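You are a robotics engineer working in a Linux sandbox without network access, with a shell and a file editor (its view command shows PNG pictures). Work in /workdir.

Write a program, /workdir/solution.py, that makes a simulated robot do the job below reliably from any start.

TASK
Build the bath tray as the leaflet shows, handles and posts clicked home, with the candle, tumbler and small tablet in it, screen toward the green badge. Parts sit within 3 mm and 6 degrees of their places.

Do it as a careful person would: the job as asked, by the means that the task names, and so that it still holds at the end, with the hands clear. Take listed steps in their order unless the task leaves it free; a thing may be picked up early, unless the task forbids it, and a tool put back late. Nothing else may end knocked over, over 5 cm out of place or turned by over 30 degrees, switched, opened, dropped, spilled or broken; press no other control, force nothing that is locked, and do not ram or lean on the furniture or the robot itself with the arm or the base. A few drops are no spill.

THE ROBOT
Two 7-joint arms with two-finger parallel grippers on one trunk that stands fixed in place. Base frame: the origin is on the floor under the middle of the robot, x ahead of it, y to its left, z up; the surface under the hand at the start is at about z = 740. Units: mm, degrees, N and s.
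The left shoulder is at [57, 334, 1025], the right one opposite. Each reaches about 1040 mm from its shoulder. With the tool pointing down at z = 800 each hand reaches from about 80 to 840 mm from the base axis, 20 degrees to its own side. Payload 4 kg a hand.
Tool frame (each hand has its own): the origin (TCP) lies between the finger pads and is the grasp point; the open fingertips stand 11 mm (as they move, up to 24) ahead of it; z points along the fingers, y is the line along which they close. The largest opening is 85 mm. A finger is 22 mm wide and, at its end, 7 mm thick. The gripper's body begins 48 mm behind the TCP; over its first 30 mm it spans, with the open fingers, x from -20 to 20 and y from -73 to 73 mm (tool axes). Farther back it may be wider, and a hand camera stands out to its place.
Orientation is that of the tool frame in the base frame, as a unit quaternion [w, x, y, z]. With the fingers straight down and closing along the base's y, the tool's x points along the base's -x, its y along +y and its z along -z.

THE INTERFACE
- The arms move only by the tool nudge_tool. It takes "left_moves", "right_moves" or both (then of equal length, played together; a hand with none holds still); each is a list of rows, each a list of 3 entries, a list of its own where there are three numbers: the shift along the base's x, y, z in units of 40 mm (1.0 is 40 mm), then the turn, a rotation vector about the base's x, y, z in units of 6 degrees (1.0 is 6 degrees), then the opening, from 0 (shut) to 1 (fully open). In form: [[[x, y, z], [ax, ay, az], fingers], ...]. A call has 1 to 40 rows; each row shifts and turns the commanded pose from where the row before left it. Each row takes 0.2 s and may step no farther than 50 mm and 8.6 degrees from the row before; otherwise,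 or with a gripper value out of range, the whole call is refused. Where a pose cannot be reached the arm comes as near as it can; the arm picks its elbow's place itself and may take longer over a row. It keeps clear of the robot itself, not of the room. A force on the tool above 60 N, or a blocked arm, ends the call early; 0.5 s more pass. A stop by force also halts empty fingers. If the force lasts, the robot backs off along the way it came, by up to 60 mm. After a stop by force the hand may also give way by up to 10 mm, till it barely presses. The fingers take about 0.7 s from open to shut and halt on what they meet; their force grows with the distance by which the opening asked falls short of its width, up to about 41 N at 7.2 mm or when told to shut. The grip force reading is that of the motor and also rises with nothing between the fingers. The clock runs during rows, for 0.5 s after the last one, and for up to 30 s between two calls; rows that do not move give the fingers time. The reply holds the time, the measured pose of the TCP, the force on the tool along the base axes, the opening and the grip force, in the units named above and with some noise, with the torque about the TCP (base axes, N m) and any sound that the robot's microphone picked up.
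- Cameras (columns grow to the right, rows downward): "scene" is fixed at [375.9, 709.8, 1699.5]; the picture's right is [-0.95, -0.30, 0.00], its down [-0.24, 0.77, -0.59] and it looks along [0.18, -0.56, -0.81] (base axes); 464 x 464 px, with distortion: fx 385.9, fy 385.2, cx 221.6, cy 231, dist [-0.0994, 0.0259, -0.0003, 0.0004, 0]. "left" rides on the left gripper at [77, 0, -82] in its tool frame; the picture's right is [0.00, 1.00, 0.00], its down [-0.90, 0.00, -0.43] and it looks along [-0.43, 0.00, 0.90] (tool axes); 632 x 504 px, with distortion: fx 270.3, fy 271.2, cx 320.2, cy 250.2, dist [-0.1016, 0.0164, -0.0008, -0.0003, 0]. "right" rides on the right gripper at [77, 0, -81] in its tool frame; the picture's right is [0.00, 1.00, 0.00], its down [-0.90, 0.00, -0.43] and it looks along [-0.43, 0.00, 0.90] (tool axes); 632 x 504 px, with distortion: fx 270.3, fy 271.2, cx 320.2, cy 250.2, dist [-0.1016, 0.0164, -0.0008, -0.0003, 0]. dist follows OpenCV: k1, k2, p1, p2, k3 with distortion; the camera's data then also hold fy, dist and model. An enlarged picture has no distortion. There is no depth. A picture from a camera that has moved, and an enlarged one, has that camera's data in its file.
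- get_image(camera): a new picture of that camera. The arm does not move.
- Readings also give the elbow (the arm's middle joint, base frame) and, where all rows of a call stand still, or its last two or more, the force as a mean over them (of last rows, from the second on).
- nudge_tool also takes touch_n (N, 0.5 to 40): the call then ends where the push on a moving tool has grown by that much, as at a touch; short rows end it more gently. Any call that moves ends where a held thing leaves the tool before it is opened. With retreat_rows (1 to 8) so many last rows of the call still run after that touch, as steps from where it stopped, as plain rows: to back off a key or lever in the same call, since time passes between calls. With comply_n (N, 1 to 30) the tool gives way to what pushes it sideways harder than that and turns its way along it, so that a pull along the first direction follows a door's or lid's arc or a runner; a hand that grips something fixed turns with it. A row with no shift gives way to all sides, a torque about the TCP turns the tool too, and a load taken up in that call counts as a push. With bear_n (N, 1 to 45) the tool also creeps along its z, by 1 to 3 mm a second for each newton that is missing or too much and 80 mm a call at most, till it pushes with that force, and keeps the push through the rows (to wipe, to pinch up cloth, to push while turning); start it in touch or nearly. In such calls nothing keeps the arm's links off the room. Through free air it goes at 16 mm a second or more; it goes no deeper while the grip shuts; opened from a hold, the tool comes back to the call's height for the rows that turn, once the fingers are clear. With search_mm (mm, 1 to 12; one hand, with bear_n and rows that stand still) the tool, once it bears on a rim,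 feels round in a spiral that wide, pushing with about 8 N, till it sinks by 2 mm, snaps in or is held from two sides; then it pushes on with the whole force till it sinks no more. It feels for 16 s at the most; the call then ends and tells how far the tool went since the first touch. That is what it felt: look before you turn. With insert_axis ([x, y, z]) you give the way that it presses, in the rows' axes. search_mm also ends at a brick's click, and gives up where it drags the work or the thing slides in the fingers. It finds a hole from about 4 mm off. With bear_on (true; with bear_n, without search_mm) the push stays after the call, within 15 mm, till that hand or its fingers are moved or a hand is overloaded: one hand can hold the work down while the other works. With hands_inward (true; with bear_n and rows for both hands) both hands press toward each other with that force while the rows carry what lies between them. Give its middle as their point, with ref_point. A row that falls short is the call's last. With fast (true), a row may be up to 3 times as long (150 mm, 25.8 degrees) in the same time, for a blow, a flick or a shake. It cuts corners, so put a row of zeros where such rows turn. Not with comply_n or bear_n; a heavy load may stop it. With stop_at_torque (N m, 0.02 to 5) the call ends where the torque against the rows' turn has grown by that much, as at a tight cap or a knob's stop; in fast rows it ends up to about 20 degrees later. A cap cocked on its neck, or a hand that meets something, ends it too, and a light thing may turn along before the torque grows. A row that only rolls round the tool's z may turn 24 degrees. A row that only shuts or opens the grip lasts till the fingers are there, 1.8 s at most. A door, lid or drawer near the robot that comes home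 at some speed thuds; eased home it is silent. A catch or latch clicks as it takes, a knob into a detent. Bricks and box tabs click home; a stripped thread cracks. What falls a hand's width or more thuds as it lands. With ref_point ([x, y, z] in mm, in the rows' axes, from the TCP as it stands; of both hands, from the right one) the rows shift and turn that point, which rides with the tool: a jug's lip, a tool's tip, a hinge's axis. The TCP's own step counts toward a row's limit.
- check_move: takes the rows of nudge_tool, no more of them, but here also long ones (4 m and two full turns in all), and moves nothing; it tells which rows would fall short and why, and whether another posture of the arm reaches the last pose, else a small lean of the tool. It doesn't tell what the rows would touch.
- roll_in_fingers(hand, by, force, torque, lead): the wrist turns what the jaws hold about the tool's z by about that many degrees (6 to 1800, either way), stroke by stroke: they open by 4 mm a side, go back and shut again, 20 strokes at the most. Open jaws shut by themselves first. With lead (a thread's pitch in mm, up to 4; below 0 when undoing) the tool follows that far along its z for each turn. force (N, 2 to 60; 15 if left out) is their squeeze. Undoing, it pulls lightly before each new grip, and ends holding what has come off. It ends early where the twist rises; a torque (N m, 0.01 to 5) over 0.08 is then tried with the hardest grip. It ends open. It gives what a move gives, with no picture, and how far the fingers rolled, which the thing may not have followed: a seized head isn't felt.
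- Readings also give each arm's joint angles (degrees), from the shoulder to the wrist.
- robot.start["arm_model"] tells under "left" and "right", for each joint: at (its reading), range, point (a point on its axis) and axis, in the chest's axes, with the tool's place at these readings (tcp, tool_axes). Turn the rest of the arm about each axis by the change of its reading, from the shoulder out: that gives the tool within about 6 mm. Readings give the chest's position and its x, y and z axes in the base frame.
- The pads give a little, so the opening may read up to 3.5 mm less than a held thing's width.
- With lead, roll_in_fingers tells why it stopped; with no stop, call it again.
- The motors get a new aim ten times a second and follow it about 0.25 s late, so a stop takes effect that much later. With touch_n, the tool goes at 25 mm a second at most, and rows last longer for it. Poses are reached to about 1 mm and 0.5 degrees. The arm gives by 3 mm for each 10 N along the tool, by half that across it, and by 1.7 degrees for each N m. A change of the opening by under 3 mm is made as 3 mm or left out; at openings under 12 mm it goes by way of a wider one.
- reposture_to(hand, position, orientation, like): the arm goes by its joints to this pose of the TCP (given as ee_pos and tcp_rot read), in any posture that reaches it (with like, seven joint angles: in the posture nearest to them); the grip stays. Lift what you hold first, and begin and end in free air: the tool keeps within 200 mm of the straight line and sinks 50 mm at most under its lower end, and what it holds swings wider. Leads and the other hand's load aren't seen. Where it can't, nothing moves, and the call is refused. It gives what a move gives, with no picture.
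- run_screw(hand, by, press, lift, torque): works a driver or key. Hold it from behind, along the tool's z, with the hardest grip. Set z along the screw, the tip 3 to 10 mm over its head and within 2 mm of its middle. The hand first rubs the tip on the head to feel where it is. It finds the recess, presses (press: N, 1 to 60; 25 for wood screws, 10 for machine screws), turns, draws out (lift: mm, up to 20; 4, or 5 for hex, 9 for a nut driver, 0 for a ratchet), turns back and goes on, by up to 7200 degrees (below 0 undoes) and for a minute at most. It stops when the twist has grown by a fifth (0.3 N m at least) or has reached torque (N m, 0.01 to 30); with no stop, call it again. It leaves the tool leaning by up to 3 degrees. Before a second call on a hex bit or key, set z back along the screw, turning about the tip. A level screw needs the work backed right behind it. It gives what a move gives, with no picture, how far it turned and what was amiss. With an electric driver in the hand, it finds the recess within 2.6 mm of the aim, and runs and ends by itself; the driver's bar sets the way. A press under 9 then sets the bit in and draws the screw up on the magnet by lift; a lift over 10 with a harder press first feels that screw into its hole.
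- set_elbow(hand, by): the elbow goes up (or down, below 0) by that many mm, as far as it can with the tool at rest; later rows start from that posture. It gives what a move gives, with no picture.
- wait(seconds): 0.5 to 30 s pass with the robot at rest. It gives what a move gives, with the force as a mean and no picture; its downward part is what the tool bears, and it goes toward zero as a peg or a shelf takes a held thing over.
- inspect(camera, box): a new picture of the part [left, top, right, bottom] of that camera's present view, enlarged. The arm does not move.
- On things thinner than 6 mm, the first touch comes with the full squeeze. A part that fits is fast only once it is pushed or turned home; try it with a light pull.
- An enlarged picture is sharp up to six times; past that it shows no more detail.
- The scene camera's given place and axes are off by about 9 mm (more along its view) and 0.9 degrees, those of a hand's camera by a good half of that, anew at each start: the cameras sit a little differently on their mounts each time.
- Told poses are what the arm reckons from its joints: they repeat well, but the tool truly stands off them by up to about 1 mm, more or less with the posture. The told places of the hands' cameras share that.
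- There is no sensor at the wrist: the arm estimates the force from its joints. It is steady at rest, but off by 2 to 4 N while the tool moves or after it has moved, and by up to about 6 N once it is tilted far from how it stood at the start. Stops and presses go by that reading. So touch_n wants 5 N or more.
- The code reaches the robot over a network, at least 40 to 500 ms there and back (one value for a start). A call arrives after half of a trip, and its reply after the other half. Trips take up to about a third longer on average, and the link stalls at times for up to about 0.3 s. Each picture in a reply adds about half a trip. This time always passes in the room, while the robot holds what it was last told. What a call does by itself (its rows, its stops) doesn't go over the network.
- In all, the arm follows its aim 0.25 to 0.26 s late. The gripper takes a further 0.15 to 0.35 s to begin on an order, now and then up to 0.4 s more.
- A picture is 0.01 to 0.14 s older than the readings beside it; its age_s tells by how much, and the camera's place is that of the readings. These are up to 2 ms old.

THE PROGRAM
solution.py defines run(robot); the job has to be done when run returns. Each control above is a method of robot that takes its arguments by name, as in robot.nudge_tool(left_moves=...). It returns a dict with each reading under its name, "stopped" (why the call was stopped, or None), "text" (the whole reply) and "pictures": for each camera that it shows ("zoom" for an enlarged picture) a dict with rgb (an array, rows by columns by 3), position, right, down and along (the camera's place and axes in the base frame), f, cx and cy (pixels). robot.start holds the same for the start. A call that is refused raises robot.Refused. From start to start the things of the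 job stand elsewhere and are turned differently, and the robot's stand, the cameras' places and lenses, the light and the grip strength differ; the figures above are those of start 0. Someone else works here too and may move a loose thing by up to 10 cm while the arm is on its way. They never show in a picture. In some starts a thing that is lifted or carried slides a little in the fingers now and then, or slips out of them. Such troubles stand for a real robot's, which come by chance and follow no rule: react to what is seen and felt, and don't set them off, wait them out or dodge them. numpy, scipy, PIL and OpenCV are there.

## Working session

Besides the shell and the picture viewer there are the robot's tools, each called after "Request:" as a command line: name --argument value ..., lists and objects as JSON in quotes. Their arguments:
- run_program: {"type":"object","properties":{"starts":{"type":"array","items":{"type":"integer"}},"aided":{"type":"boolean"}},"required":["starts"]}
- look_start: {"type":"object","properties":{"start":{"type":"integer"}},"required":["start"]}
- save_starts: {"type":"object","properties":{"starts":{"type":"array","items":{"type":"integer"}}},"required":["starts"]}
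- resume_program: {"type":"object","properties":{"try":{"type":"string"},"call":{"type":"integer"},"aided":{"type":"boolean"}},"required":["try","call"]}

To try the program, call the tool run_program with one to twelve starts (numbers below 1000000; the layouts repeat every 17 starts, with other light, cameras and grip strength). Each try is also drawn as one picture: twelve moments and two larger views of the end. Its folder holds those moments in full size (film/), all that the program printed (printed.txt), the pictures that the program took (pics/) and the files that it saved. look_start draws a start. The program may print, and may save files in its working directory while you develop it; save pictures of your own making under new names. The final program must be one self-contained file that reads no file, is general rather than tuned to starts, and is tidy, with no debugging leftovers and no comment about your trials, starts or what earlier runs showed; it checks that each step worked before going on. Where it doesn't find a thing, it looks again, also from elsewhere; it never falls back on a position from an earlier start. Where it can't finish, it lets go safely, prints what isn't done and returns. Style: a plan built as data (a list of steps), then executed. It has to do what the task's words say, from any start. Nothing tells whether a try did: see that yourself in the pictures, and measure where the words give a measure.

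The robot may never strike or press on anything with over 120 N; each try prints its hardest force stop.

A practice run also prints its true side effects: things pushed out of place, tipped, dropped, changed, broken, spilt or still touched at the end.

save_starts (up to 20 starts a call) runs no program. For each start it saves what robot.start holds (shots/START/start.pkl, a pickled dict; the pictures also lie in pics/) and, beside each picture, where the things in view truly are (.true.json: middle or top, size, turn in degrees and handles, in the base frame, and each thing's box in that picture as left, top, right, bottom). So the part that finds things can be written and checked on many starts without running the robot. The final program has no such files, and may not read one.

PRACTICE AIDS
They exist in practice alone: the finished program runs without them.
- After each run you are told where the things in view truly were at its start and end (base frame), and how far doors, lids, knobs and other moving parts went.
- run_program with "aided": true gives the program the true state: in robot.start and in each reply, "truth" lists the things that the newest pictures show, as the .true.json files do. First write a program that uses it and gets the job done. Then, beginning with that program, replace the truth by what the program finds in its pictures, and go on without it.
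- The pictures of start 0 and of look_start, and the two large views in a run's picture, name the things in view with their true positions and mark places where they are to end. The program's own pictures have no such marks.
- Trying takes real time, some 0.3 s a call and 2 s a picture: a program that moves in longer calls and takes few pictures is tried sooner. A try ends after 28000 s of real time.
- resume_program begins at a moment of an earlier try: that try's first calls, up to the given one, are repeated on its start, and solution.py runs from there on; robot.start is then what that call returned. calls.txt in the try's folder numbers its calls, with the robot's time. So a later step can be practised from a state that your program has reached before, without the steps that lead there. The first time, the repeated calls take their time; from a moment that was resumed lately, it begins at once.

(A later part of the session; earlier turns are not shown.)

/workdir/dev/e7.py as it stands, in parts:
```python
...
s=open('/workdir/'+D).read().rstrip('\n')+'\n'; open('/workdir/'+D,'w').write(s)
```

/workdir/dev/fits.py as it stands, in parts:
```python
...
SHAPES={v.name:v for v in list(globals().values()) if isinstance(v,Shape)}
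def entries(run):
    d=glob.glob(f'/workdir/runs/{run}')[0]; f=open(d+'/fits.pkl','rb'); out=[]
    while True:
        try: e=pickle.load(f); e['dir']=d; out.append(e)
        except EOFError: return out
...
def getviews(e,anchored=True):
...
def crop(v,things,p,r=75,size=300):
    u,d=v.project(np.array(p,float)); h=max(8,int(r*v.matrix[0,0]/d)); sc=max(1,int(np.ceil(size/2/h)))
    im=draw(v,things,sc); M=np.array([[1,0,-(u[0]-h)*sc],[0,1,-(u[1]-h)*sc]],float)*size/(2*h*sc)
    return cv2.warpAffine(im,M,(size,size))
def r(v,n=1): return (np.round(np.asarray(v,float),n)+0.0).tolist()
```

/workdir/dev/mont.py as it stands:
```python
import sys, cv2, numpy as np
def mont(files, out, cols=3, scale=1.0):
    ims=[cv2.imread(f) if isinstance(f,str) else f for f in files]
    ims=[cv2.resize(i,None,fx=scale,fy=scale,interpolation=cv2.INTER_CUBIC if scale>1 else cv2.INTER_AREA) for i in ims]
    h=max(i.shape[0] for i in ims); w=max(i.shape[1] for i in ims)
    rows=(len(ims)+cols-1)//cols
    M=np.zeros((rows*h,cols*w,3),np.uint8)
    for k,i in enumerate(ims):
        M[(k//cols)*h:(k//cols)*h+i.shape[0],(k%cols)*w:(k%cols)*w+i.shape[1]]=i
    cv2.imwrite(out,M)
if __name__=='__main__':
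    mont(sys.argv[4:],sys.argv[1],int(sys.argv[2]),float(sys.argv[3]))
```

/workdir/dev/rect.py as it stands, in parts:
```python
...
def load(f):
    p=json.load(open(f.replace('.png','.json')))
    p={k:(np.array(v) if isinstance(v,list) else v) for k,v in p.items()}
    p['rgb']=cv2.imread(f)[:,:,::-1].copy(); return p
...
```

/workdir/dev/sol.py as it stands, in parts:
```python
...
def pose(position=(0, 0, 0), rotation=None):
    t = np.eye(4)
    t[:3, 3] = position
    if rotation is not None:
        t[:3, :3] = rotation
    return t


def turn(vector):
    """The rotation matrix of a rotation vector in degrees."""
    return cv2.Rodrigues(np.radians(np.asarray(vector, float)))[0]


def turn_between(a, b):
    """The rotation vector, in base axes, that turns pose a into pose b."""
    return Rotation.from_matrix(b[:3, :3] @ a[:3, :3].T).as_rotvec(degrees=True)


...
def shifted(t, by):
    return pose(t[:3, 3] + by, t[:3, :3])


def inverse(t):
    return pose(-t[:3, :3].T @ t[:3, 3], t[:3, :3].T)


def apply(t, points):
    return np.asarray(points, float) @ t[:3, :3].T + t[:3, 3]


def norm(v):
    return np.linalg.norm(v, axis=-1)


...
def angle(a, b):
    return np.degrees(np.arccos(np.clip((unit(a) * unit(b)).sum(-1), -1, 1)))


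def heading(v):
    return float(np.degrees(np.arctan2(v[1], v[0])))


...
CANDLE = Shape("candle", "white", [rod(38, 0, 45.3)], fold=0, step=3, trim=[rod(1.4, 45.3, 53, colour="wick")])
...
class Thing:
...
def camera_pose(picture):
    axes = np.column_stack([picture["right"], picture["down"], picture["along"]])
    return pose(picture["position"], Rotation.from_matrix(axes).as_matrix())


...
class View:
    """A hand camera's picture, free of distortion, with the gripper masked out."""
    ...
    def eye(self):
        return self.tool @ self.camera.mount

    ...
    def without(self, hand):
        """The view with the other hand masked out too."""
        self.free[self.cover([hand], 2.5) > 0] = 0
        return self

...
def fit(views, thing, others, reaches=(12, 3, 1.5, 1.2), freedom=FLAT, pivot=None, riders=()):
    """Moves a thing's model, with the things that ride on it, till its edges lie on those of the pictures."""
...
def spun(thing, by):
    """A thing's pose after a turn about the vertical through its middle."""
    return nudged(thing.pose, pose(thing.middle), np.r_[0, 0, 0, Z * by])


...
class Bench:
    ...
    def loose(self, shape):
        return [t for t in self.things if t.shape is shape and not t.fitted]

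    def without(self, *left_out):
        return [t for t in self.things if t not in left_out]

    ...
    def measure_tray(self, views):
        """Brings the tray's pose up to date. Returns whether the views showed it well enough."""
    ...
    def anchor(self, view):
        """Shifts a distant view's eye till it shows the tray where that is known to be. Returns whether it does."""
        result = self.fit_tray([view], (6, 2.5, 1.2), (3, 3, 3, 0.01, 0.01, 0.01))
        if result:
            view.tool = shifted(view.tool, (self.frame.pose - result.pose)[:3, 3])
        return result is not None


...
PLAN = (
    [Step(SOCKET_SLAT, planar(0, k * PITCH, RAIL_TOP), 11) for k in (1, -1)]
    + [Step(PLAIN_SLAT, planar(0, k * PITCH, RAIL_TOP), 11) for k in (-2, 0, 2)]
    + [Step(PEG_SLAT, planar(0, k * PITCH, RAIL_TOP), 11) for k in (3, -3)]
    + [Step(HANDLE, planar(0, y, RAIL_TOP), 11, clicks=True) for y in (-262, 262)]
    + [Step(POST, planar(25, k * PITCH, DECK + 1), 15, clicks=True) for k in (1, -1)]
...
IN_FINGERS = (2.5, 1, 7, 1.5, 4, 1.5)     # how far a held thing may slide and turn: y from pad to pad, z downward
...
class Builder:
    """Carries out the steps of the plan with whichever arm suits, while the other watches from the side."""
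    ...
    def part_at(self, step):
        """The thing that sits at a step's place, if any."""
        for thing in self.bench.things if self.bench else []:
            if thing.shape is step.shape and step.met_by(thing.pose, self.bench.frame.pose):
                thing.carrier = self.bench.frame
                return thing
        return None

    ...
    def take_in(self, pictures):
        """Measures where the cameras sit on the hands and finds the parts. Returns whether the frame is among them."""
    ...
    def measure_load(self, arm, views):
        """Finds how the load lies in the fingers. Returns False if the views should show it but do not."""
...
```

View /workdir/dev/m.png

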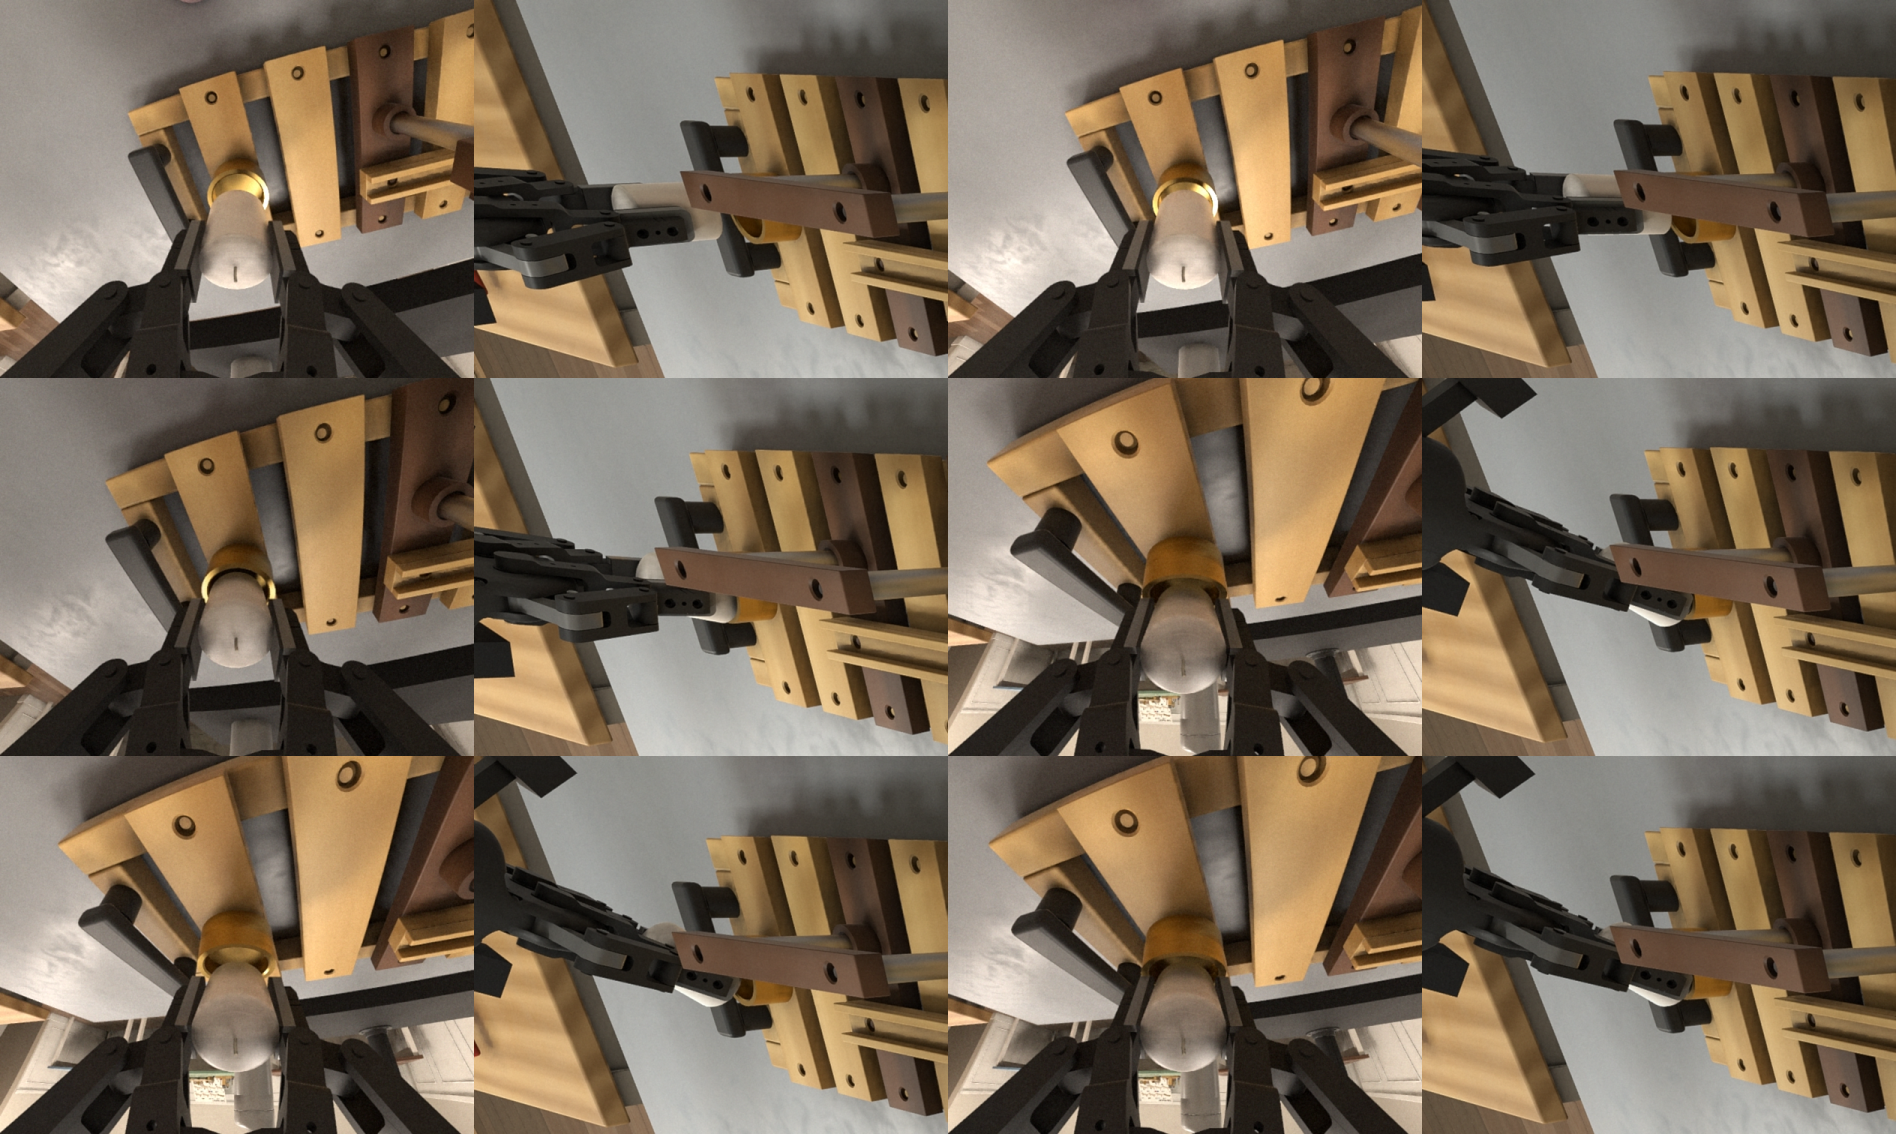

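```bash
cd /workdir && sed -n '/^class View/,/def project/p' solution.py; sed -n '/^def match_edges/,/^def standout/p' solution.py; sed -n '/def measure_load/,/# handling/p' solution.py; sed -n '/    def look(self/,/def raise_elbow/p' solution.py; cat runs/033_start344/pics/511_zoom.json; cat runs/033_start344/pics/510_left.json; ls runs/033_start344/pics | grep png | head -20 | tr '\n' ' '
```

```text
class View:
    """A hand camera's picture, free of distortion, with the gripper masked out."""

    def __init__(self, picture, camera, width, tool):
        self.camera = camera
        self.tool = pose(tool[:3, 3], (camera_pose(picture) @ inverse(camera.told))[:3, :3])
        self.rgb = picture["rgb"].astype(np.float32)
        self.matrix = camera.matrix_of(picture)
        self.free = np.pad(np.ones(np.array(self.rgb.shape[:2]) - 4, np.uint8), 2)
        if "dist" in picture:
            margin = 40
            straight = self.matrix + margin * np.outer(X + Y, Z)
            maps = cv2.initUndistortRectifyMap(self.matrix, np.asarray(picture["dist"], float), None, straight,
                                               tuple(n + 2 * margin for n in camera.size), cv2.CV_32FC1)
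            self.rgb = cv2.remap(self.rgb, *maps, cv2.INTER_CUBIC, borderMode=cv2.BORDER_REPLICATE).clip(0, 255)
            self.free, self.matrix = cv2.remap(self.free, *maps, cv2.INTER_NEAREST), straight
        self.rgb = cv2.GaussianBlur(self.rgb, (0, 0), 0.6)
        self.free[self.cover([(self.tool, hand_solids(width))], 1.5 if camera.mount is not camera.told else 6) > 0] = 0
        self.colours = {}

    @property
    def eye(self):
        return self.tool @ self.camera.mount

    def project(self, points):
def match_edges(view, thing, screens, reach, creases=True):
    """Looks for a thing's edges within reach (mm) of their places. Soft edges, as of shadows, count less."""
    eye = view.eye[:3, 3]
    at, out, outline = thing.shape.seen_edges(apply(inverse(thing.pose), eye))
    at, out = apply(thing.pose, at), out @ thing.pose[:3, :3].T
    keep = view.shows(at + 1.5 * out) & view.shows(at - 1.5 * out) & (outline | creases)
    keep[keep] = ~screens.hide(at[keep] + 2 * unit(eye - at[keep]), eye, 0.5)
    if keep.sum() < 3:
        return None
    at, out, outline = at[keep], out[keep], outline[keep]
    along = unit(np.cross(out, eye - at))
    pixel = 0.1 / norm(view.project(at + 0.1 * out)[0] - view.project(at)[0])
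    span = np.maximum(reach, 2.5 * pixel)
    step = np.maximum(span / 14, 0.6 * pixel)
    offsets = np.arange(-18, 19) * step[:, None]
    lines = at[:, None] + offsets[..., None] * out[:, None]
    pixels = view.project(lines)[0]
    colours = sum(view.sample(view.rgb, view.project(lines + (side * pixel[:, None] * along)[:, None])[0])
                  for side in (-1.5, 0, 1.5)) / 3
    slope = norm(np.roll(colours, -1, 1) - np.roll(colours, 1, 1))
    free = view.sample(view.free, pixels, cv2.INTER_NEAREST)
    peak = (slope >= np.roll(slope, 1, 1)) & (slope > np.roll(slope, -1, 1)) & (np.abs(offsets) <= span[:, None] + 1e-6)
    sharp = slope - np.minimum(np.roll(slope, 4, 1), np.roll(slope, -4, 1))
    contrast = sharp.clip(0) * np.clip(1.5 * pixel / step, 1, 3)[:, None] / (colours.mean(2) + 30)
    clear = peak * np.roll(free, 2, 1) * np.roll(free, -2, 1) * contrast ** 2 / (contrast ** 2 + 0.15 ** 2)
    if thing.shape.colour not in ("steel", "screen"):
        own = view.sample(view.colour(thing.shape.colour), pixels)
        inner, outer = (sum(np.roll(own, side * k, 1) for k in (2, 3, 4)) / 3 for side in (1, -1))
        clear *= np.where(outline[:, None], (0.25 + 0.75 * inner) * (1 - 0.45 * outer), 0.6)
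    profile = clear * (1 + 0.3 * np.sqrt(contrast))
    best = (profile * np.exp(-0.5 * (offsets / span[:, None]) ** 2)).argmax(1).clip(1, 35)
    row = np.arange(len(at))
    before, here, after = (slope[row, best + k] for k in (-1, 0, 1))
    fine = np.clip(0.5 * (after - before) / np.maximum(2 * here - before - after, 1e-6), -0.5, 0.5)
    return Edges(at, out, pixel, step, profile, offsets[row, best] + fine * step, clear[row, best])


def searched_step(rows, edges, reach, freedom):
    """Tries many steps, more and more closely about the best ones, for that which puts most edge points on edges."""
    some = slice(None, None, len(rows) // 500 + 1)
    profile = cv2.filter2D(edges.profile[some].astype(np.float32), -1, np.array([[0.2, 0.65, 1, 0.65, 0.2]]))
    shifts = rows[some] / edges.step[some, None]
    spread = np.minimum(freedom, 0.55 * reach / (np.quantile(np.abs(rows), 0.95, axis=0) + 1e-6))
    chance, best = np.random.default_rng(0), np.zeros((1, 6))
    for share, count in ((1.0, 1200), (0.3, 600), (0.15, 400), (0.07, 200)):
        parents = best[chance.integers(len(best), size=count)]
        steps = np.vstack([best, parents + share * spread * chance.normal(size=(count, 6))])
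        score = np.take_along_axis(profile, (shifts @ steps.T + 18.5).clip(0, 36).astype(int), 1).mean(0)
        best = steps[np.argsort(-score * np.exp(-0.01 * np.square(steps / freedom).sum(1)))[:count // 50]]
    return best[0]


def robust_step(rows, edges, reach, stiffness, pull):
    """Least squares that gives less and less heed to edges that disagree."""
    step, off, clear, pixel = np.zeros(rows.shape[1]), edges.off, edges.clear, edges.pixel
    for share in (1.0, 0.7, 0.5, 0.35, 0.25, 0.2):
        scale = np.maximum(share * reach, 0.6 * pixel)
        weight = clear / (1 + ((off - rows @ step) / scale) ** 2) ** 2 / (0.5 ** 2 + pixel ** 2 + (0.15 * reach) ** 2)
        information = rows.T @ (rows * weight[:, None]) + np.diag(stiffness)
        step = np.linalg.solve(information, rows.T @ (weight * off) + stiffness * pull)
    return step


def nudged(t, pivot, step):
    """Pose t shifted and turned by six numbers given in the axes of the pivot."""
    return pivot @ pose(step[:3], turn(step[3:])) @ inverse(pivot) @ t


def motion_rows(edges, pivot):
    """How far each edge point moves across its edge with each of the six numbers of a step."""
    axes = pivot[:3, :3]
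    return np.hstack([edges.out @ axes, np.radians(np.cross(edges.at - pivot[:3, 3], edges.out) @ axes)])


FLAT = (20, 20, 0.01, 0.01, 0.01, 10)     # how far a fit may shift and turn a thing that lies on a level top
LOOSELY = (6, 6, 6, 4, 4, 4)


@dataclass
class Fit:
    pose: np.ndarray
    support: float = 0.0      # the share of the edges in view that were found in their place
    count: int = 0            # edge points in view
    weakest: float = 0.0      # that share among the edges that fix it in its worst direction

    def beats(self, share):
        return min(self.support, self.weakest + 0.15) > share


def fit(views, thing, others, reaches=(12, 3, 1.5, 1.2), freedom=FLAT, pivot=None, riders=()):
    """Moves a thing's model, with the things that ride on it, till its edges lie on those of the pictures."""
    pivot = pose(thing.middle) if pivot is None else pivot
    total, stiffness = np.zeros(6), 1 / np.square(freedom)
    group = [thing, *riders]
    others = [t for t in others if t not in group]
    pairs = [(k, v) for k, t in enumerate(group) for v in views if v.shows(apply(t.pose, t.shape.points[::3])).any()]
    for reach in reaches:
        moved = [Thing(t.shape, nudged(t.pose, pivot, total)) for t in group]
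        screens = {k: bodies_of(others + moved[:k] + moved[k + 1:]) for k in dict(pairs)}
        found = [m for m in (match_edges(v, moved[k], screens[k], reach) for k, v in pairs) if m]
        if not found:
            return Fit(thing.pose)
        edges = Edges.joined(found)
        rows = motion_rows(edges, shifted(pivot, pivot[:3, :3] @ total[:3]))
        if reach > 4:
            step = searched_step(rows, edges, reach, freedom)
        else:
            step = robust_step(rows, edges, reach, stiffness, -total)
        total += step
    agree = ramp(edges.clear, 0.03, 0.2) * (np.abs(edges.off - rows @ step) < np.maximum(0.8, 0.9 * edges.pixel))
    weight = 1 / np.maximum(edges.pixel, 1) ** 2
    fixing = weight[:, None] * np.square(edges.out @ thing.pose[:3, :3])
    some = 0.01 * weight.sum()
    return Fit(nudged(thing.pose, pivot, total), np.average(agree, weights=weight), len(agree),
               ((agree @ fixing + some / 2) / (fixing.sum(0) + some)).min())


def refit(views, thing, others, freedom, pivot=None):
    """Fits a thing about where it is thought to be; farther off only if that suits the pictures clearly better."""
    best = fit(views, thing, others, (3, 1.5, 1.2), np.multiply(freedom, 0.3), pivot)
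    for reaches, scale in (((10, 3, 1.5, 1.2), 1), ((28, 10, 3, 1.5, 1.2), 3)):
        if best.support > 0.92:
            break
        result = fit(views, thing, others, reaches, np.multiply(freedom, scale), pivot)
        better = result.support > best.support + 0.08 and result.weakest > best.weakest - 0.1
        if better and result.count > best.count / 2:
            best = result
    return best


def leaning_fit(views, thing, others):
    """Fits a thing that may lean on others: as it is thought to lie, or from tilted poses if one suits really well."""
    first = best = refit(views, thing, others, LOOSELY)
    for step in np.random.default_rng(0).normal(size=(16, 6)) * (5, 5, 10, 14, 14, 6):
        if best.beats(0.85) or best.support < 0.35:
            break
        guess = Thing(thing.shape, nudged(best.pose, pose(apply(best.pose, thing.shape.middle)), step))
        result = fit(views, guess, others, (16, 8, 3, 1.5, 1.2), (10, 10, 10, 12, 12, 10))
        if result.support > best.support and result.count > best.count / 2:
            best = result
    return best if best.beats(0.8) else first


def standout(views, thing, others):
    def measure_load(self, arm, views):
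        """Finds how the load lies in the fingers. Returns False if the views should show it but do not."""
        thing = arm.load
        pivot = arm.tool @ pose(Z * 12, turn(Y * heading(-arm.tool[2, [2, 0]])))
        freedom = (0.2,) + IN_FINGERS[1:] if thing.shape is TABLET else IN_FINGERS     # both cameras see it end on
        result = refit(views, thing, self.bench.things, freedom, pivot)
        if result.support > 0.3 and result.count > 25:
            thing.pose, arm.hold = result.pose, inverse(arm.tool) @ result.pose
        return result.support > 0.3 or result.count <= 25

    # handling
    def look(self, points=None):
        """A new view; enlarged about the points, if some are given."""
        if points is not None:
            local = apply(inverse(self.tool @ self.camera.mount), points)
            local = local[local[:, 2] > 0.5 * norm(local)]
            if len(local):
                pixels = cv2.projectPoints(local, 0 * X, 0 * X, self.camera.matrix, self.camera.distortion)[0][:, 0]
                size = np.array(self.camera.size)
                half = size / 2 * np.clip(((np.ptp(pixels, axis=0) + 40) / size).max(), 0.2, 1)
                centre = np.clip((pixels.min(0) + pixels.max(0)) / 2, half, size - half)
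                window = np.r_[centre - half, centre + half].round().astype(int).tolist()
                return View(*self.snapshot(window))
        return View(*self.snapshot())

    def snapshot(self, window=None):
        reply = self.robot.inspect(camera=self.side, box=window) if window else self.robot.get_image(camera=self.side)
        self.listen(reply)
        return reply["pictures"]["zoom" if window else self.side], self.camera, self.width, self.tool

    def raise_elbow(self):
{"position": [555.2, -498.0, 1110.7], "right": [0.002, -0.8673, -0.498], "down": [-0.9024, -0.2161, 0.3728], "along": [-0.431, 0.4485, -0.783], "f": 1065.1, "cx": 1214.4, "cy": 691.7, "age_s": 0.096}{"position": [582.8, 183.4, 955.7], "right": [-0.3193, -0.9475, -0.0142], "down": [-0.8589, 0.283, 0.4268], "along": [-0.4004, 0.1485, -0.9042], "f": 270.3, "cx": 320.2, "cy": 250.2, "fy": 271.2, "dist": [-0.1016, 0.0164, -0.0008, -0.0003, 0], "model": "radial", "age_s": 0.094}000_left.png 000_right.png 000_scene.png 006_left.png 008_left.png 011_left.png 013_left.png 016_left.png 018_left.png 022_right.png 024_right.png 027_right.png 029_right.png 032_right.png 034_right.png 041_zoom.png 045_left.png 052_left.png 053_zoom.png 055_left.png 
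```

Request:
save_starts --starts '[344]'

```text
shots/344: start.pkl, pics/000_scene.true.json, pics/000_right.true.json, pics/000_left.true.json
```

```bash
cd /workdir/dev && cat > raw.py <<'EOF'
# rebuild views from a run without the log tail
from replay import *
import json
class Raw:
    def __init__(s,run,start):
        s.d=f'/workdir/runs/{run}/pics'; s.files={int(os.path.basename(f)[:3]):f for f in glob.glob(s.d+'/*.png')}
        class R: pass
        R.start=pickle.load(open(f'/workdir/shots/{start}/start.pkl','rb')); R.Refused=KeyError
        s.U=U=Builder(R); ks=sorted(s.files)[1:13]
        assert U.take_in([s.pic(k,85) for k in ks]); s.B=B=U.bench
        if B.frame.pose[0,0]<0: B.frame.pose=spun(B.frame,180)
    def pic(s,k,width,side=None):
        f=s.files[k]; p=json.load(open(f[:-3]+'json')); p['rgb']=cv2.imread(f)[:,:,::-1]
        arm=s.U.arms[(side or ('left' if 'left' in f else 'right'))=='right']
        return p,arm.camera,width,camera_pose(p)@inverse(arm.camera.told)
    def upto(s,n):
        for st in PLAN[:n]:
            if not s.U.part_at(st): t=s.B.loose(st.shape)[0]; t.pose=s.B.frame.pose@st.final; t.carrier=s.B.frame
EOF
cat > t58.py <<'EOF'
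from raw import *
R=Raw('033_start344',344); U,B=R.U,R.B; R.upto(15); arm=U.arms[0]; th=B.loose(CANDLE)[0]; step=PLAN[15]
arm.load=th; arm.width=37; ims=[]
for k in (510,513,520,523,534):
    p=R.pic(k,37); arm.tool=p[3]; v=View(*p); B.measure_tray([v])
    if arm.hold is None: arm.hold=inverse(arm.tool)@shifted(B.frame.pose@step.place,Z*35)
    th.pose=arm.tool@arm.hold; w=View(*R.pic(k+1,85,'right')).without(arm.hand); ok=B.anchor(w); vs=[v]+[w]*ok
    pivot=arm.tool@pose(Z*12,turn(Y*heading(-arm.tool[2,[2,0]])))
    print(k,'tilt',round(angle(arm.tool[:3,2],-Z),1),'off',(th.pose-B.frame.pose@step.place)[:3,3].round(1),ok)
    for re_,sc in (((3,1.5,1.2),.3),((10,3,1.5,1.2),1),((28,10,3,1.5,1.2),3)):
        f=fit(vs,th,B.things,re_,np.multiply(IN_FINGERS,sc),pivot); d=inverse(pivot)@f.pose@inverse(th.pose)@pivot
        print('   ',sc,round(f.support,2),f.count,round(f.weakest,2),d[:3,3].round(1),turn_between(np.eye(4),d).round(1))
    U.measure_load(arm,vs); ims+=[crop(v,[th],th.middle,45,380),crop(w,[th],th.middle,45,380)]
mont(ims[0::2]+ims[1::2],'m.png',5)
EOF
python t58.py
```

```text
510 tilt 0.8 off [ 0.  0. 35.] True
    0.3 0.59 82 0.57 [ 0.1 -0.   1. ] [-0. -0.  0.]
    1 0.53 83 0.41 [-0.5  0.8  1.1] [ 0.6  2.6 -0.1]
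    3 0.62 83 0.38 [ 2.3  1.6 -1.7] [-0.9  5.5  0. ]
513 tilt 4.5 off [ 2.3 -0.9 24. ] True
    0.3 0.64 75 0.62 [ 0.1 -0.  -0.1] [-0.   0.1 -0. ]
    1 0.75 76 0.65 [-1.2  0.9  0.9] [ 0.5  0.2 -0. ]
    3 0.52 98 0.33 [ 8.9  1.5 -6.6] [-0.3  6.3 -0. ]
520 tilt 7.6 off [-5.2  3.2  5.5] True
    0.3 0.44 45 0.39 [-0.   0.  -0.2] [ 0.  -0.1 -0. ]
    1 0.64 49 0.6 [0.2 0.3 0.4] [ 0.2 -3.5  0. ]
    3 0.43 74 0.4 [ -3.1   0.8 -10.3] [-1.8 35.6  0.7]
523 tilt 26.2 off [-16.    5.5  10.2] True
    0.3 0.54 58 0.48 [-0.1  0.   0. ] [ 0.  -0.3  0. ]
    1 0.69 58 0.6 [ 1.  -0.   0.3] [ 0.3 -3.   0.2]
    3 0.77 53 0.69 [ 3.8 -0.2 -0.3] [ 1.2 -3.4  0.8]
534 tilt 27.4 off [-19.2   6.9  -0.6] True
    0.3 0.23 53 0.16 [0.1 0.  1.3] [ 0.  -0.2 -0. ]
    1 0.15 55 0.13 [0.6 0.  2.6] [ 0.  -0.5  0. ]
    3 0.22 94 0.17 [ -3.4  -0.9 -14.5] [-2.1 18.9 -0.7]
```

View /workdir/dev/m.png

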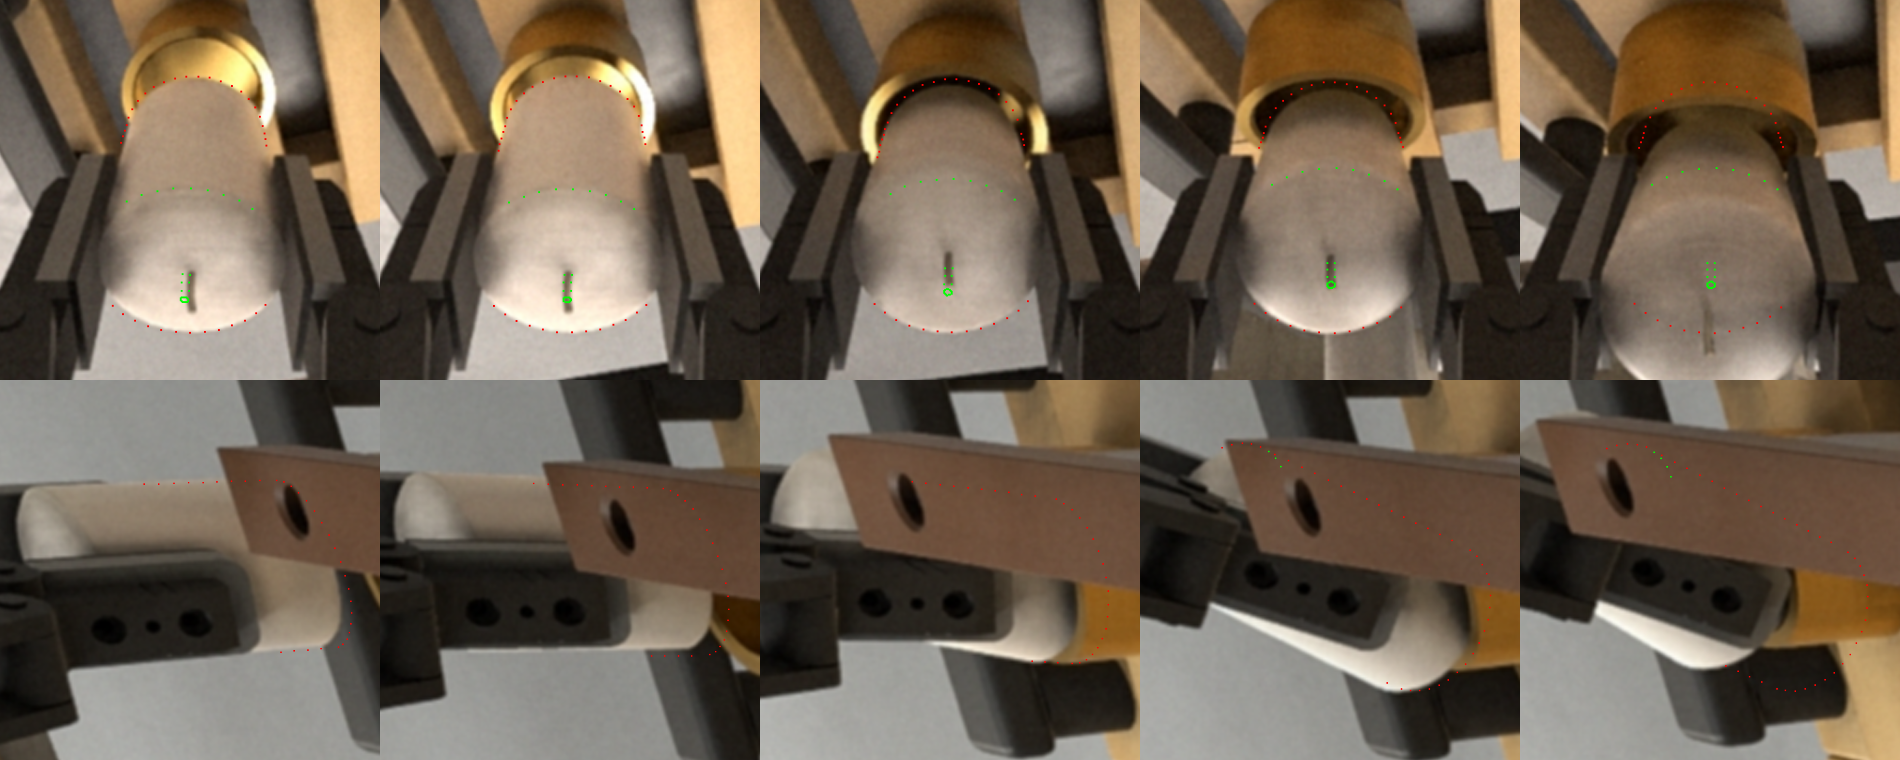

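```bash
cd /workdir/dev; sed -n '/^class Solid/,/^def circle/p;/^def ring_edges/,/^def box/p;/^class Shape/,/def flips/p' sol.py; cat > t59.py <<'EOF'
from fits import *
from collections import defaultdict
D=defaultdict(list)
for d in sorted(glob.glob('/workdir/runs/02[0345]_*')+glob.glob('/workdir/runs/030_*')):
    for e in entries(os.path.basename(d)):
        if e['who']=='measure_load':
            S=SHAPES[e['thing'][0]]; a,b=e['thing'][1],e['result']; tool=e['views'][0]['now']
            sh=tool[:3,:3].T@(apply(b,S.middle)-apply(a,S.middle)); ro=norm(turn_between(a,b)) if S.fold else angle(a[:3,2],b[:3,2])
            D[S.name].append((e['support'],*np.abs(sh),ro)); keys=e.keys()
            if ro>3.5: print(d[-12:],e['n'],S.name,round(e['support'],2),sh.round(1),round(ro,1))
print(keys)
for k,v in D.items():
    v=np.array(v); print(f'{k:15}',len(v),'sup 5/50%',np.quantile(v[:,0],(.05,.5)).round(2),'x y z rot 50%',np.median(v[:,1:],0).round(1),'95%',np.quantile(v[:,1:],.95,axis=0).round(1),'max',v[:,1:].max(0).round(1))
EOF
python t59.py
```

```text
class Solid:
    """A box, or a cylinder along its z (narrower by taper at its foot)."""
    pose: np.ndarray
    half: np.ndarray
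    round: bool = False
    bevel: float = 0.0
    taper: float = 0.0
    colour: str = None

    def corners(self, grow=0.0):
        if not self.round:
            return apply(self.pose, np.array(list(product((-1, 1), repeat=3))) * (self.half + grow))
        rim = circle(16)
        return apply(self.pose, np.vstack([rim * (self.half[0] + grow - less) + Z * end * (self.half[2] + grow)
                                           for end, less in ((1, 0), (-1, self.taper))]))

    def edges(self, step):
        """Rows of point, tangent and the normals of the two faces that meet there."""
        rows = []
        if self.round:
            for end, less in ((1, 0), (-1, self.taper)):
                rows.append(ring_edges(Z * end * self.half[2], self.half[0] - less, end, 1, step))
        else:
            for k, a, b in product(range(3), (-1, 1), (-1, 1)):
                along, first, second = np.roll(np.eye(3), -k, axis=0) * [[1], [a], [b]]
                reach = self.half[k] - self.bevel - 1
                at = np.linspace(-reach, reach, max(3, int(2 * reach / step)))[:, None] * along
                at += (first + second) * self.half
                rows.append(np.stack(np.broadcast_arrays(at, along, first, second), axis=1))
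        rows = np.concatenate(rows) @ self.pose[:3, :3].T
        rows[:, 0] += self.pose[:3, 3]
        return rows


def circle(n):
def ring_edges(centre, radius, facing, outward, step):
    rim = circle(max(16, int(2 * np.pi * radius / step)))
    return np.stack(np.broadcast_arrays(centre + rim * radius, np.cross(Z, rim), Z * facing, rim * outward), axis=1)


def box(length, width, foot, top, x=0.0, y=0.0, within=pose(), **more):
class Shape:
    """A kind of thing: its solids, the rims of its holes (x, y, z, diameter, facing) and its colour.

    The origin is the middle of its underside. It looks the same after a turn by 360 / fold about z (any turn at 0).
    It is looked for in level slices at the given shares of its height. Its mark is a spot that is dark or not
    and so tells it from things like it. Its trim shows, but has no bulk.
    """

    def __init__(self, name, colour, solids, holes=(), fold=2, step=4.0, slices=(0.2, 0.85), mark=None, trim=()):
        self.name, self.colour, self.solids, self.fold = name, colour, solids, fold
        self.slices, self.mark, self.drawn = slices, mark, [*solids, *trim]
        self.bodies = Bodies([(pose(), solids)])
        self.cores = Bodies([(pose(), [Solid(s.pose, s.half - max(s.bevel, s.taper), s.round) for s in solids])])
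        rows, self.bevels, self.plain = [], [], []
        for solid in self.drawn:
            edges = solid.edges(step)
            others = Bodies([(pose(), [s for s in solids if s is not solid])])
            rows.append(edges[others.distance(edges[:, 0]) > 0.3])
            self.bevels += [solid.bevel] * len(rows[-1])
            self.plain += [solid.colour is None] * len(rows[-1])
        for x, y, z, diameter, facing in holes:
            rows.append(ring_edges((x, y, z), diameter / 2, facing, 1, step))
            rows[-1][:, 3] = rows[-1][:, 2]
            self.bevels += [0.0] * len(rows[-1])
            self.plain += [False] * len(rows[-1])
        self.edges, self.bevels, self.plain = np.concatenate(rows), np.array(self.bevels), np.array(self.plain)
        self.corners = np.vstack([s.corners() for s in solids])
        self.middle = (self.corners.min(0) + self.corners.max(0)) / 2
        self.radius = norm(self.corners - self.middle).max()
        self.points = np.vstack([self.edges[::2, 0]] + [
            np.linspace(*s.corners().reshape(2, -1, 3)[:, ::2], int(s.half[2] / 5) + 2).reshape(-1, 3)
            for s in solids if s.round])

    def seen_edges(self, eye):
        """Points and tangents of the edges that face the eye, their outward side, and which are outline."""
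        at, along, first, second = self.edges.transpose(1, 0, 2)
        sight = unit(eye - at)
        faces = np.stack([(first * sight).sum(1), (second * sight).sum(1)]) > 0
        outline = faces[0] != faces[1]
        out = unit(np.cross(along, sight))
        out *= np.where((out * (first + second)).sum(1) < 0, -1, 1)[:, None]
        at = at + self.bevels[:, None] * (np.where(outline[:, None], out, unit(first + second)) - first - second)
        keep = faces.any(0)
        found = [(at[keep], out[keep], (outline & self.plain)[keep])]
        for s in self.drawn:
            local = apply(inverse(s.pose), eye)
            if s.round and norm(local[:2]) > s.half[0] + 0.1 * abs(local[2]):
                spread = np.degrees(np.arccos(s.half[0] / norm(local[:2])))
                up = np.linspace(-1, 1, max(3, int(s.half[2] / 1.5)) + 2)[1:-1, None]
                for side in (-1, 1):
                    radial = turn(Z * (heading(local) + side * spread)) @ X
                    line = apply(s.pose, radial * (s.half[0] - s.taper * (1 - up) / 2) + Z * up * s.half[2])
                    found.append((line, np.tile(s.pose[:3, :3] @ radial, (len(up), 1)),
                                  np.full(len(up), s.colour is None)))
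        at, out, outline = (np.concatenate(column) for column in zip(*found))
        keep = ~self.cores.hide(at, eye, -0.3)
        return at[keep], out[keep], outline[keep]

    def flips(self, t):Traceback (most recent call last):
  File "/workdir/dev/t59.py", line 9, in <module>
    D[S.name].append((e['support'],*np.abs(sh),ro)); keys=e.keys()
                      ~^^^^^^^^^^^
KeyError: 'support'
```

```bash
cd /workdir/dev && python -c "
from fits import *
e=[e for e in entries('030_start333') if e['who']=='measure_load'][0]; print(e.keys())"; sed -i "s/e\['support'\]/e['sup']/g" t59.py; python t59.py 2>&1 | tail -40
```

```text
dict_keys(['who', 'n', 'views', 'thing', 'index', 'others', 'args', 'result', 'truth', 'dir'])
Traceback (most recent call last):
  File "/workdir/dev/t59.py", line 9, in <module>
    D[S.name].append((e['sup'],*np.abs(sh),ro)); keys=e.keys()
                      ~^^^^^^^
KeyError: 'sup'
```

```bash
cd /workdir/dev && sed -i "s/e\['sup'\]/0/g; s/'sup 5\/50%',np.quantile(v\[:,0\],(.05,.5)).round(2),//" t59.py; python t59.py 2>&1 | tail -40; grep -h "fit measure_load" ../runs/02[0345]_*/log.txt ../runs/030_*/log.txt | sed -E 's/.*measure_load (.*) [0-9] sup ([0-9.]+) n ([0-9]+).*/\1|\2|\3/' | python -c "
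import sys,numpy as np,collections
D=collections.defaultdict(list)
for l in sys.stdin: a,b,c=l.split('|'); D[a].append((float(b),int(c)))
for k,v in D.items(): print(k,np.quantile(v,(.05,.5),axis=0).T.round(2).tolist())"
```

```text
020_start234 226 handle 0 [ 0.2 -1.1 -1.1] 6.0
020_start234 411 back bar 0 [0.  0.4 1. ] 5.0
020_start236 228 handle 0 [ 0.2 -1.7 -1.1] 7.2
020_start237 273 handle 0 [-1.7  2.4 -2.3] 5.3
020_start237 465 candle 0 [ 1.4  0.5 -1.6] 3.6
023_start300 259 handle 0 [-0.6 -0.4 -3.8] 5.4
023_start300 264 handle 0 [-0.1  0.7  3.8] 5.3
023_start301 336 post 0 [-0.9 -1.4  2.5] 5.7
023_start302 229 handle 0 [ 1.3 -0.1  2.3] 4.1
023_start302 254 handle 0 [-0.1  0.8  0.7] 4.5
023_start303 220 handle 0 [ 2.7 -1.7 -2.7] 5.8
023_start304 227 handle 0 [ 1.2 -1.3 -2.2] 6.2
024_start307 255 handle 0 [-0.3 -1.5 -3.7] 6.8
024_start307 260 handle 0 [-1.5  0.4 11.4] 13.6
024_start309 300 handle 0 [-0.2 -0.7  3.4] 4.4
024_start311 281 handle 0 [-1.   0.   2.9] 4.9
025_start312 63 socket slat 0 [-2.5 -1.2 -1.7] 7.5
025_start314 263 handle 0 [ 1.2 -0.3 -1.6] 4.3
025_start317 393 post 0 [-0.8  0.  -6.5] 6.1
030_start331 257 handle 0 [-1.7 -1.5 -0.1] 6.6
030_start333 250 handle 0 [ 0.5 -0.6  3.9] 5.4
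030_start333 255 handle 0 [-1.3 -0.2 -2.5] 5.1
dict_keys(['who', 'n', 'views', 'thing', 'index', 'others', 'args', 'result', 'truth', 'dir'])
socket slat     182 x y z rot 50% [0.1 0.1 0.2 0.3] 95% [0.4 0.5 1.3 0.5] max [2.5 1.2 4.8 7.5]
plain slat      274 x y z rot 50% [0.1 0.1 0.2 0.2] 95% [0.5 0.4 0.9 0.4] max [1.6 0.7 5.3 1.4]
peg slat        184 x y z rot 50% [0.1 0.1 0.2 0.2] 95% [0.5 0.4 0.8 0.5] max [1.4 0.7 3.7 1.8]
handle          296 x y z rot 50% [0.2 0.1 0.3 0.2] 95% [2.  0.7 2.4 4.3] max [ 4.1  2.4 11.4 13.6]
post            190 x y z rot 50% [0.1 0.  0.3 0.1] 95% [0.7 0.2 1.4 0.5] max [1.3 1.4 6.5 6.1]
grooved ledge   92 x y z rot 50% [0.  0.1 0.1 0.1] 95% [0.4 0.4 0.8 0.4] max [1.1 0.7 2.7 2.5]
back bar        90 x y z rot 50% [0.1 0.1 0.2 0.1] 95% [0.5 0.4 1.3 0.5] max [0.7 1.2 2.9 5. ]
tumbler holder  90 x y z rot 50% [0.1 0.1 0.1 0.1] 95% [0.4 0.2 1.  0.4] max [1.5 1.1 1.4 1. ]
votive dish     90 x y z rot 50% [0.1 0.1 0.2 0.1] 95% [0.3 0.1 0.8 0.2] max [0.5 0.9 1.  0.3]
candle          90 x y z rot 50% [0.1 0.1 0.1 0.1] 95% [1.2 0.2 1.6 2.3] max [3.8 0.8 3.2 3.6]
tumbler         90 x y z rot 50% [0.1 0.1 0.2 0.1] 95% [0.8 0.3 1.1 0.3] max [1.  0.5 2.3 0.6]
tablet          111 x y z rot 50% [0.2 0.1 0.4 0.3] 95% [0.6 0.5 1.9 0.7] max [0.9 0.7 4.7 1. ]
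socket slat [[0.85, 0.91], [336.05, 355.0]]
plain slat [[0.89, 0.94], [200.0, 251.5]]
peg slat [[0.84, 0.92], [233.75, 282.0]]
handle [[0.66, 0.79], [117.0, 219.5]]
post [[0.82, 0.92], [35.0, 67.5]]
grooved ledge [[0.92, 0.96], [219.55, 300.0]]
back bar [[0.88, 0.95], [140.0, 164.0]]
tumbler holder [[0.88, 0.93], [78.0, 102.5]]
votive dish [[0.82, 0.93], [59.0, 82.0]]
candle [[0.56, 0.68], [42.0, 82.0]]
tumbler [[0.73, 0.85], [114.45, 164.0]]
tablet [[0.82, 0.92], [199.0, 236.0]]
```

```bash
cd /workdir/dev && cat > t60.py <<'EOF'
from fits import *
ims=[]
for run in ('030_start333','030_start335','025_start313','023_start302','024_start309'):
    es=[e for e in entries(run) if e.get('thing',[0])[0]=='candle']
    e=[e for e in es if e['who']=='check'][-1]; t=Thing(CANDLE,e['result']); vs=getviews(e)
    ims.append([crop(v,[t],t.middle,40,380) for v in (vs[0],vs[-1])])
    e=[e for e in es if e['who']=='measure_load'][0]; t=Thing(CANDLE,e['result']); vs=getviews(e)
    ims[-1]+=[crop(vs[-1],[t],t.middle,40,380)]
mont([r[k] for k in range(3) for r in ims],'m.png',5)
EOF
python t60.py
```

```text
Traceback (most recent call last):
  File "/workdir/dev/t60.py", line 5, in <module>
    e=[e for e in es if e['who']=='check'][-1]; t=Thing(CANDLE,e['result']); vs=getviews(e)
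      ~~~~~~~~~~~~~~~~~~~~~~~~~~~~~~~~~~~~^^^^
IndexError: list index out of range
```

```bash
cd /workdir/dev && sed -i "s/e\['who'\]=='check'/e['who'] in ('check','<genexpr>')/" t60.py && python t60.py && echo ok
```

```text
ok
```

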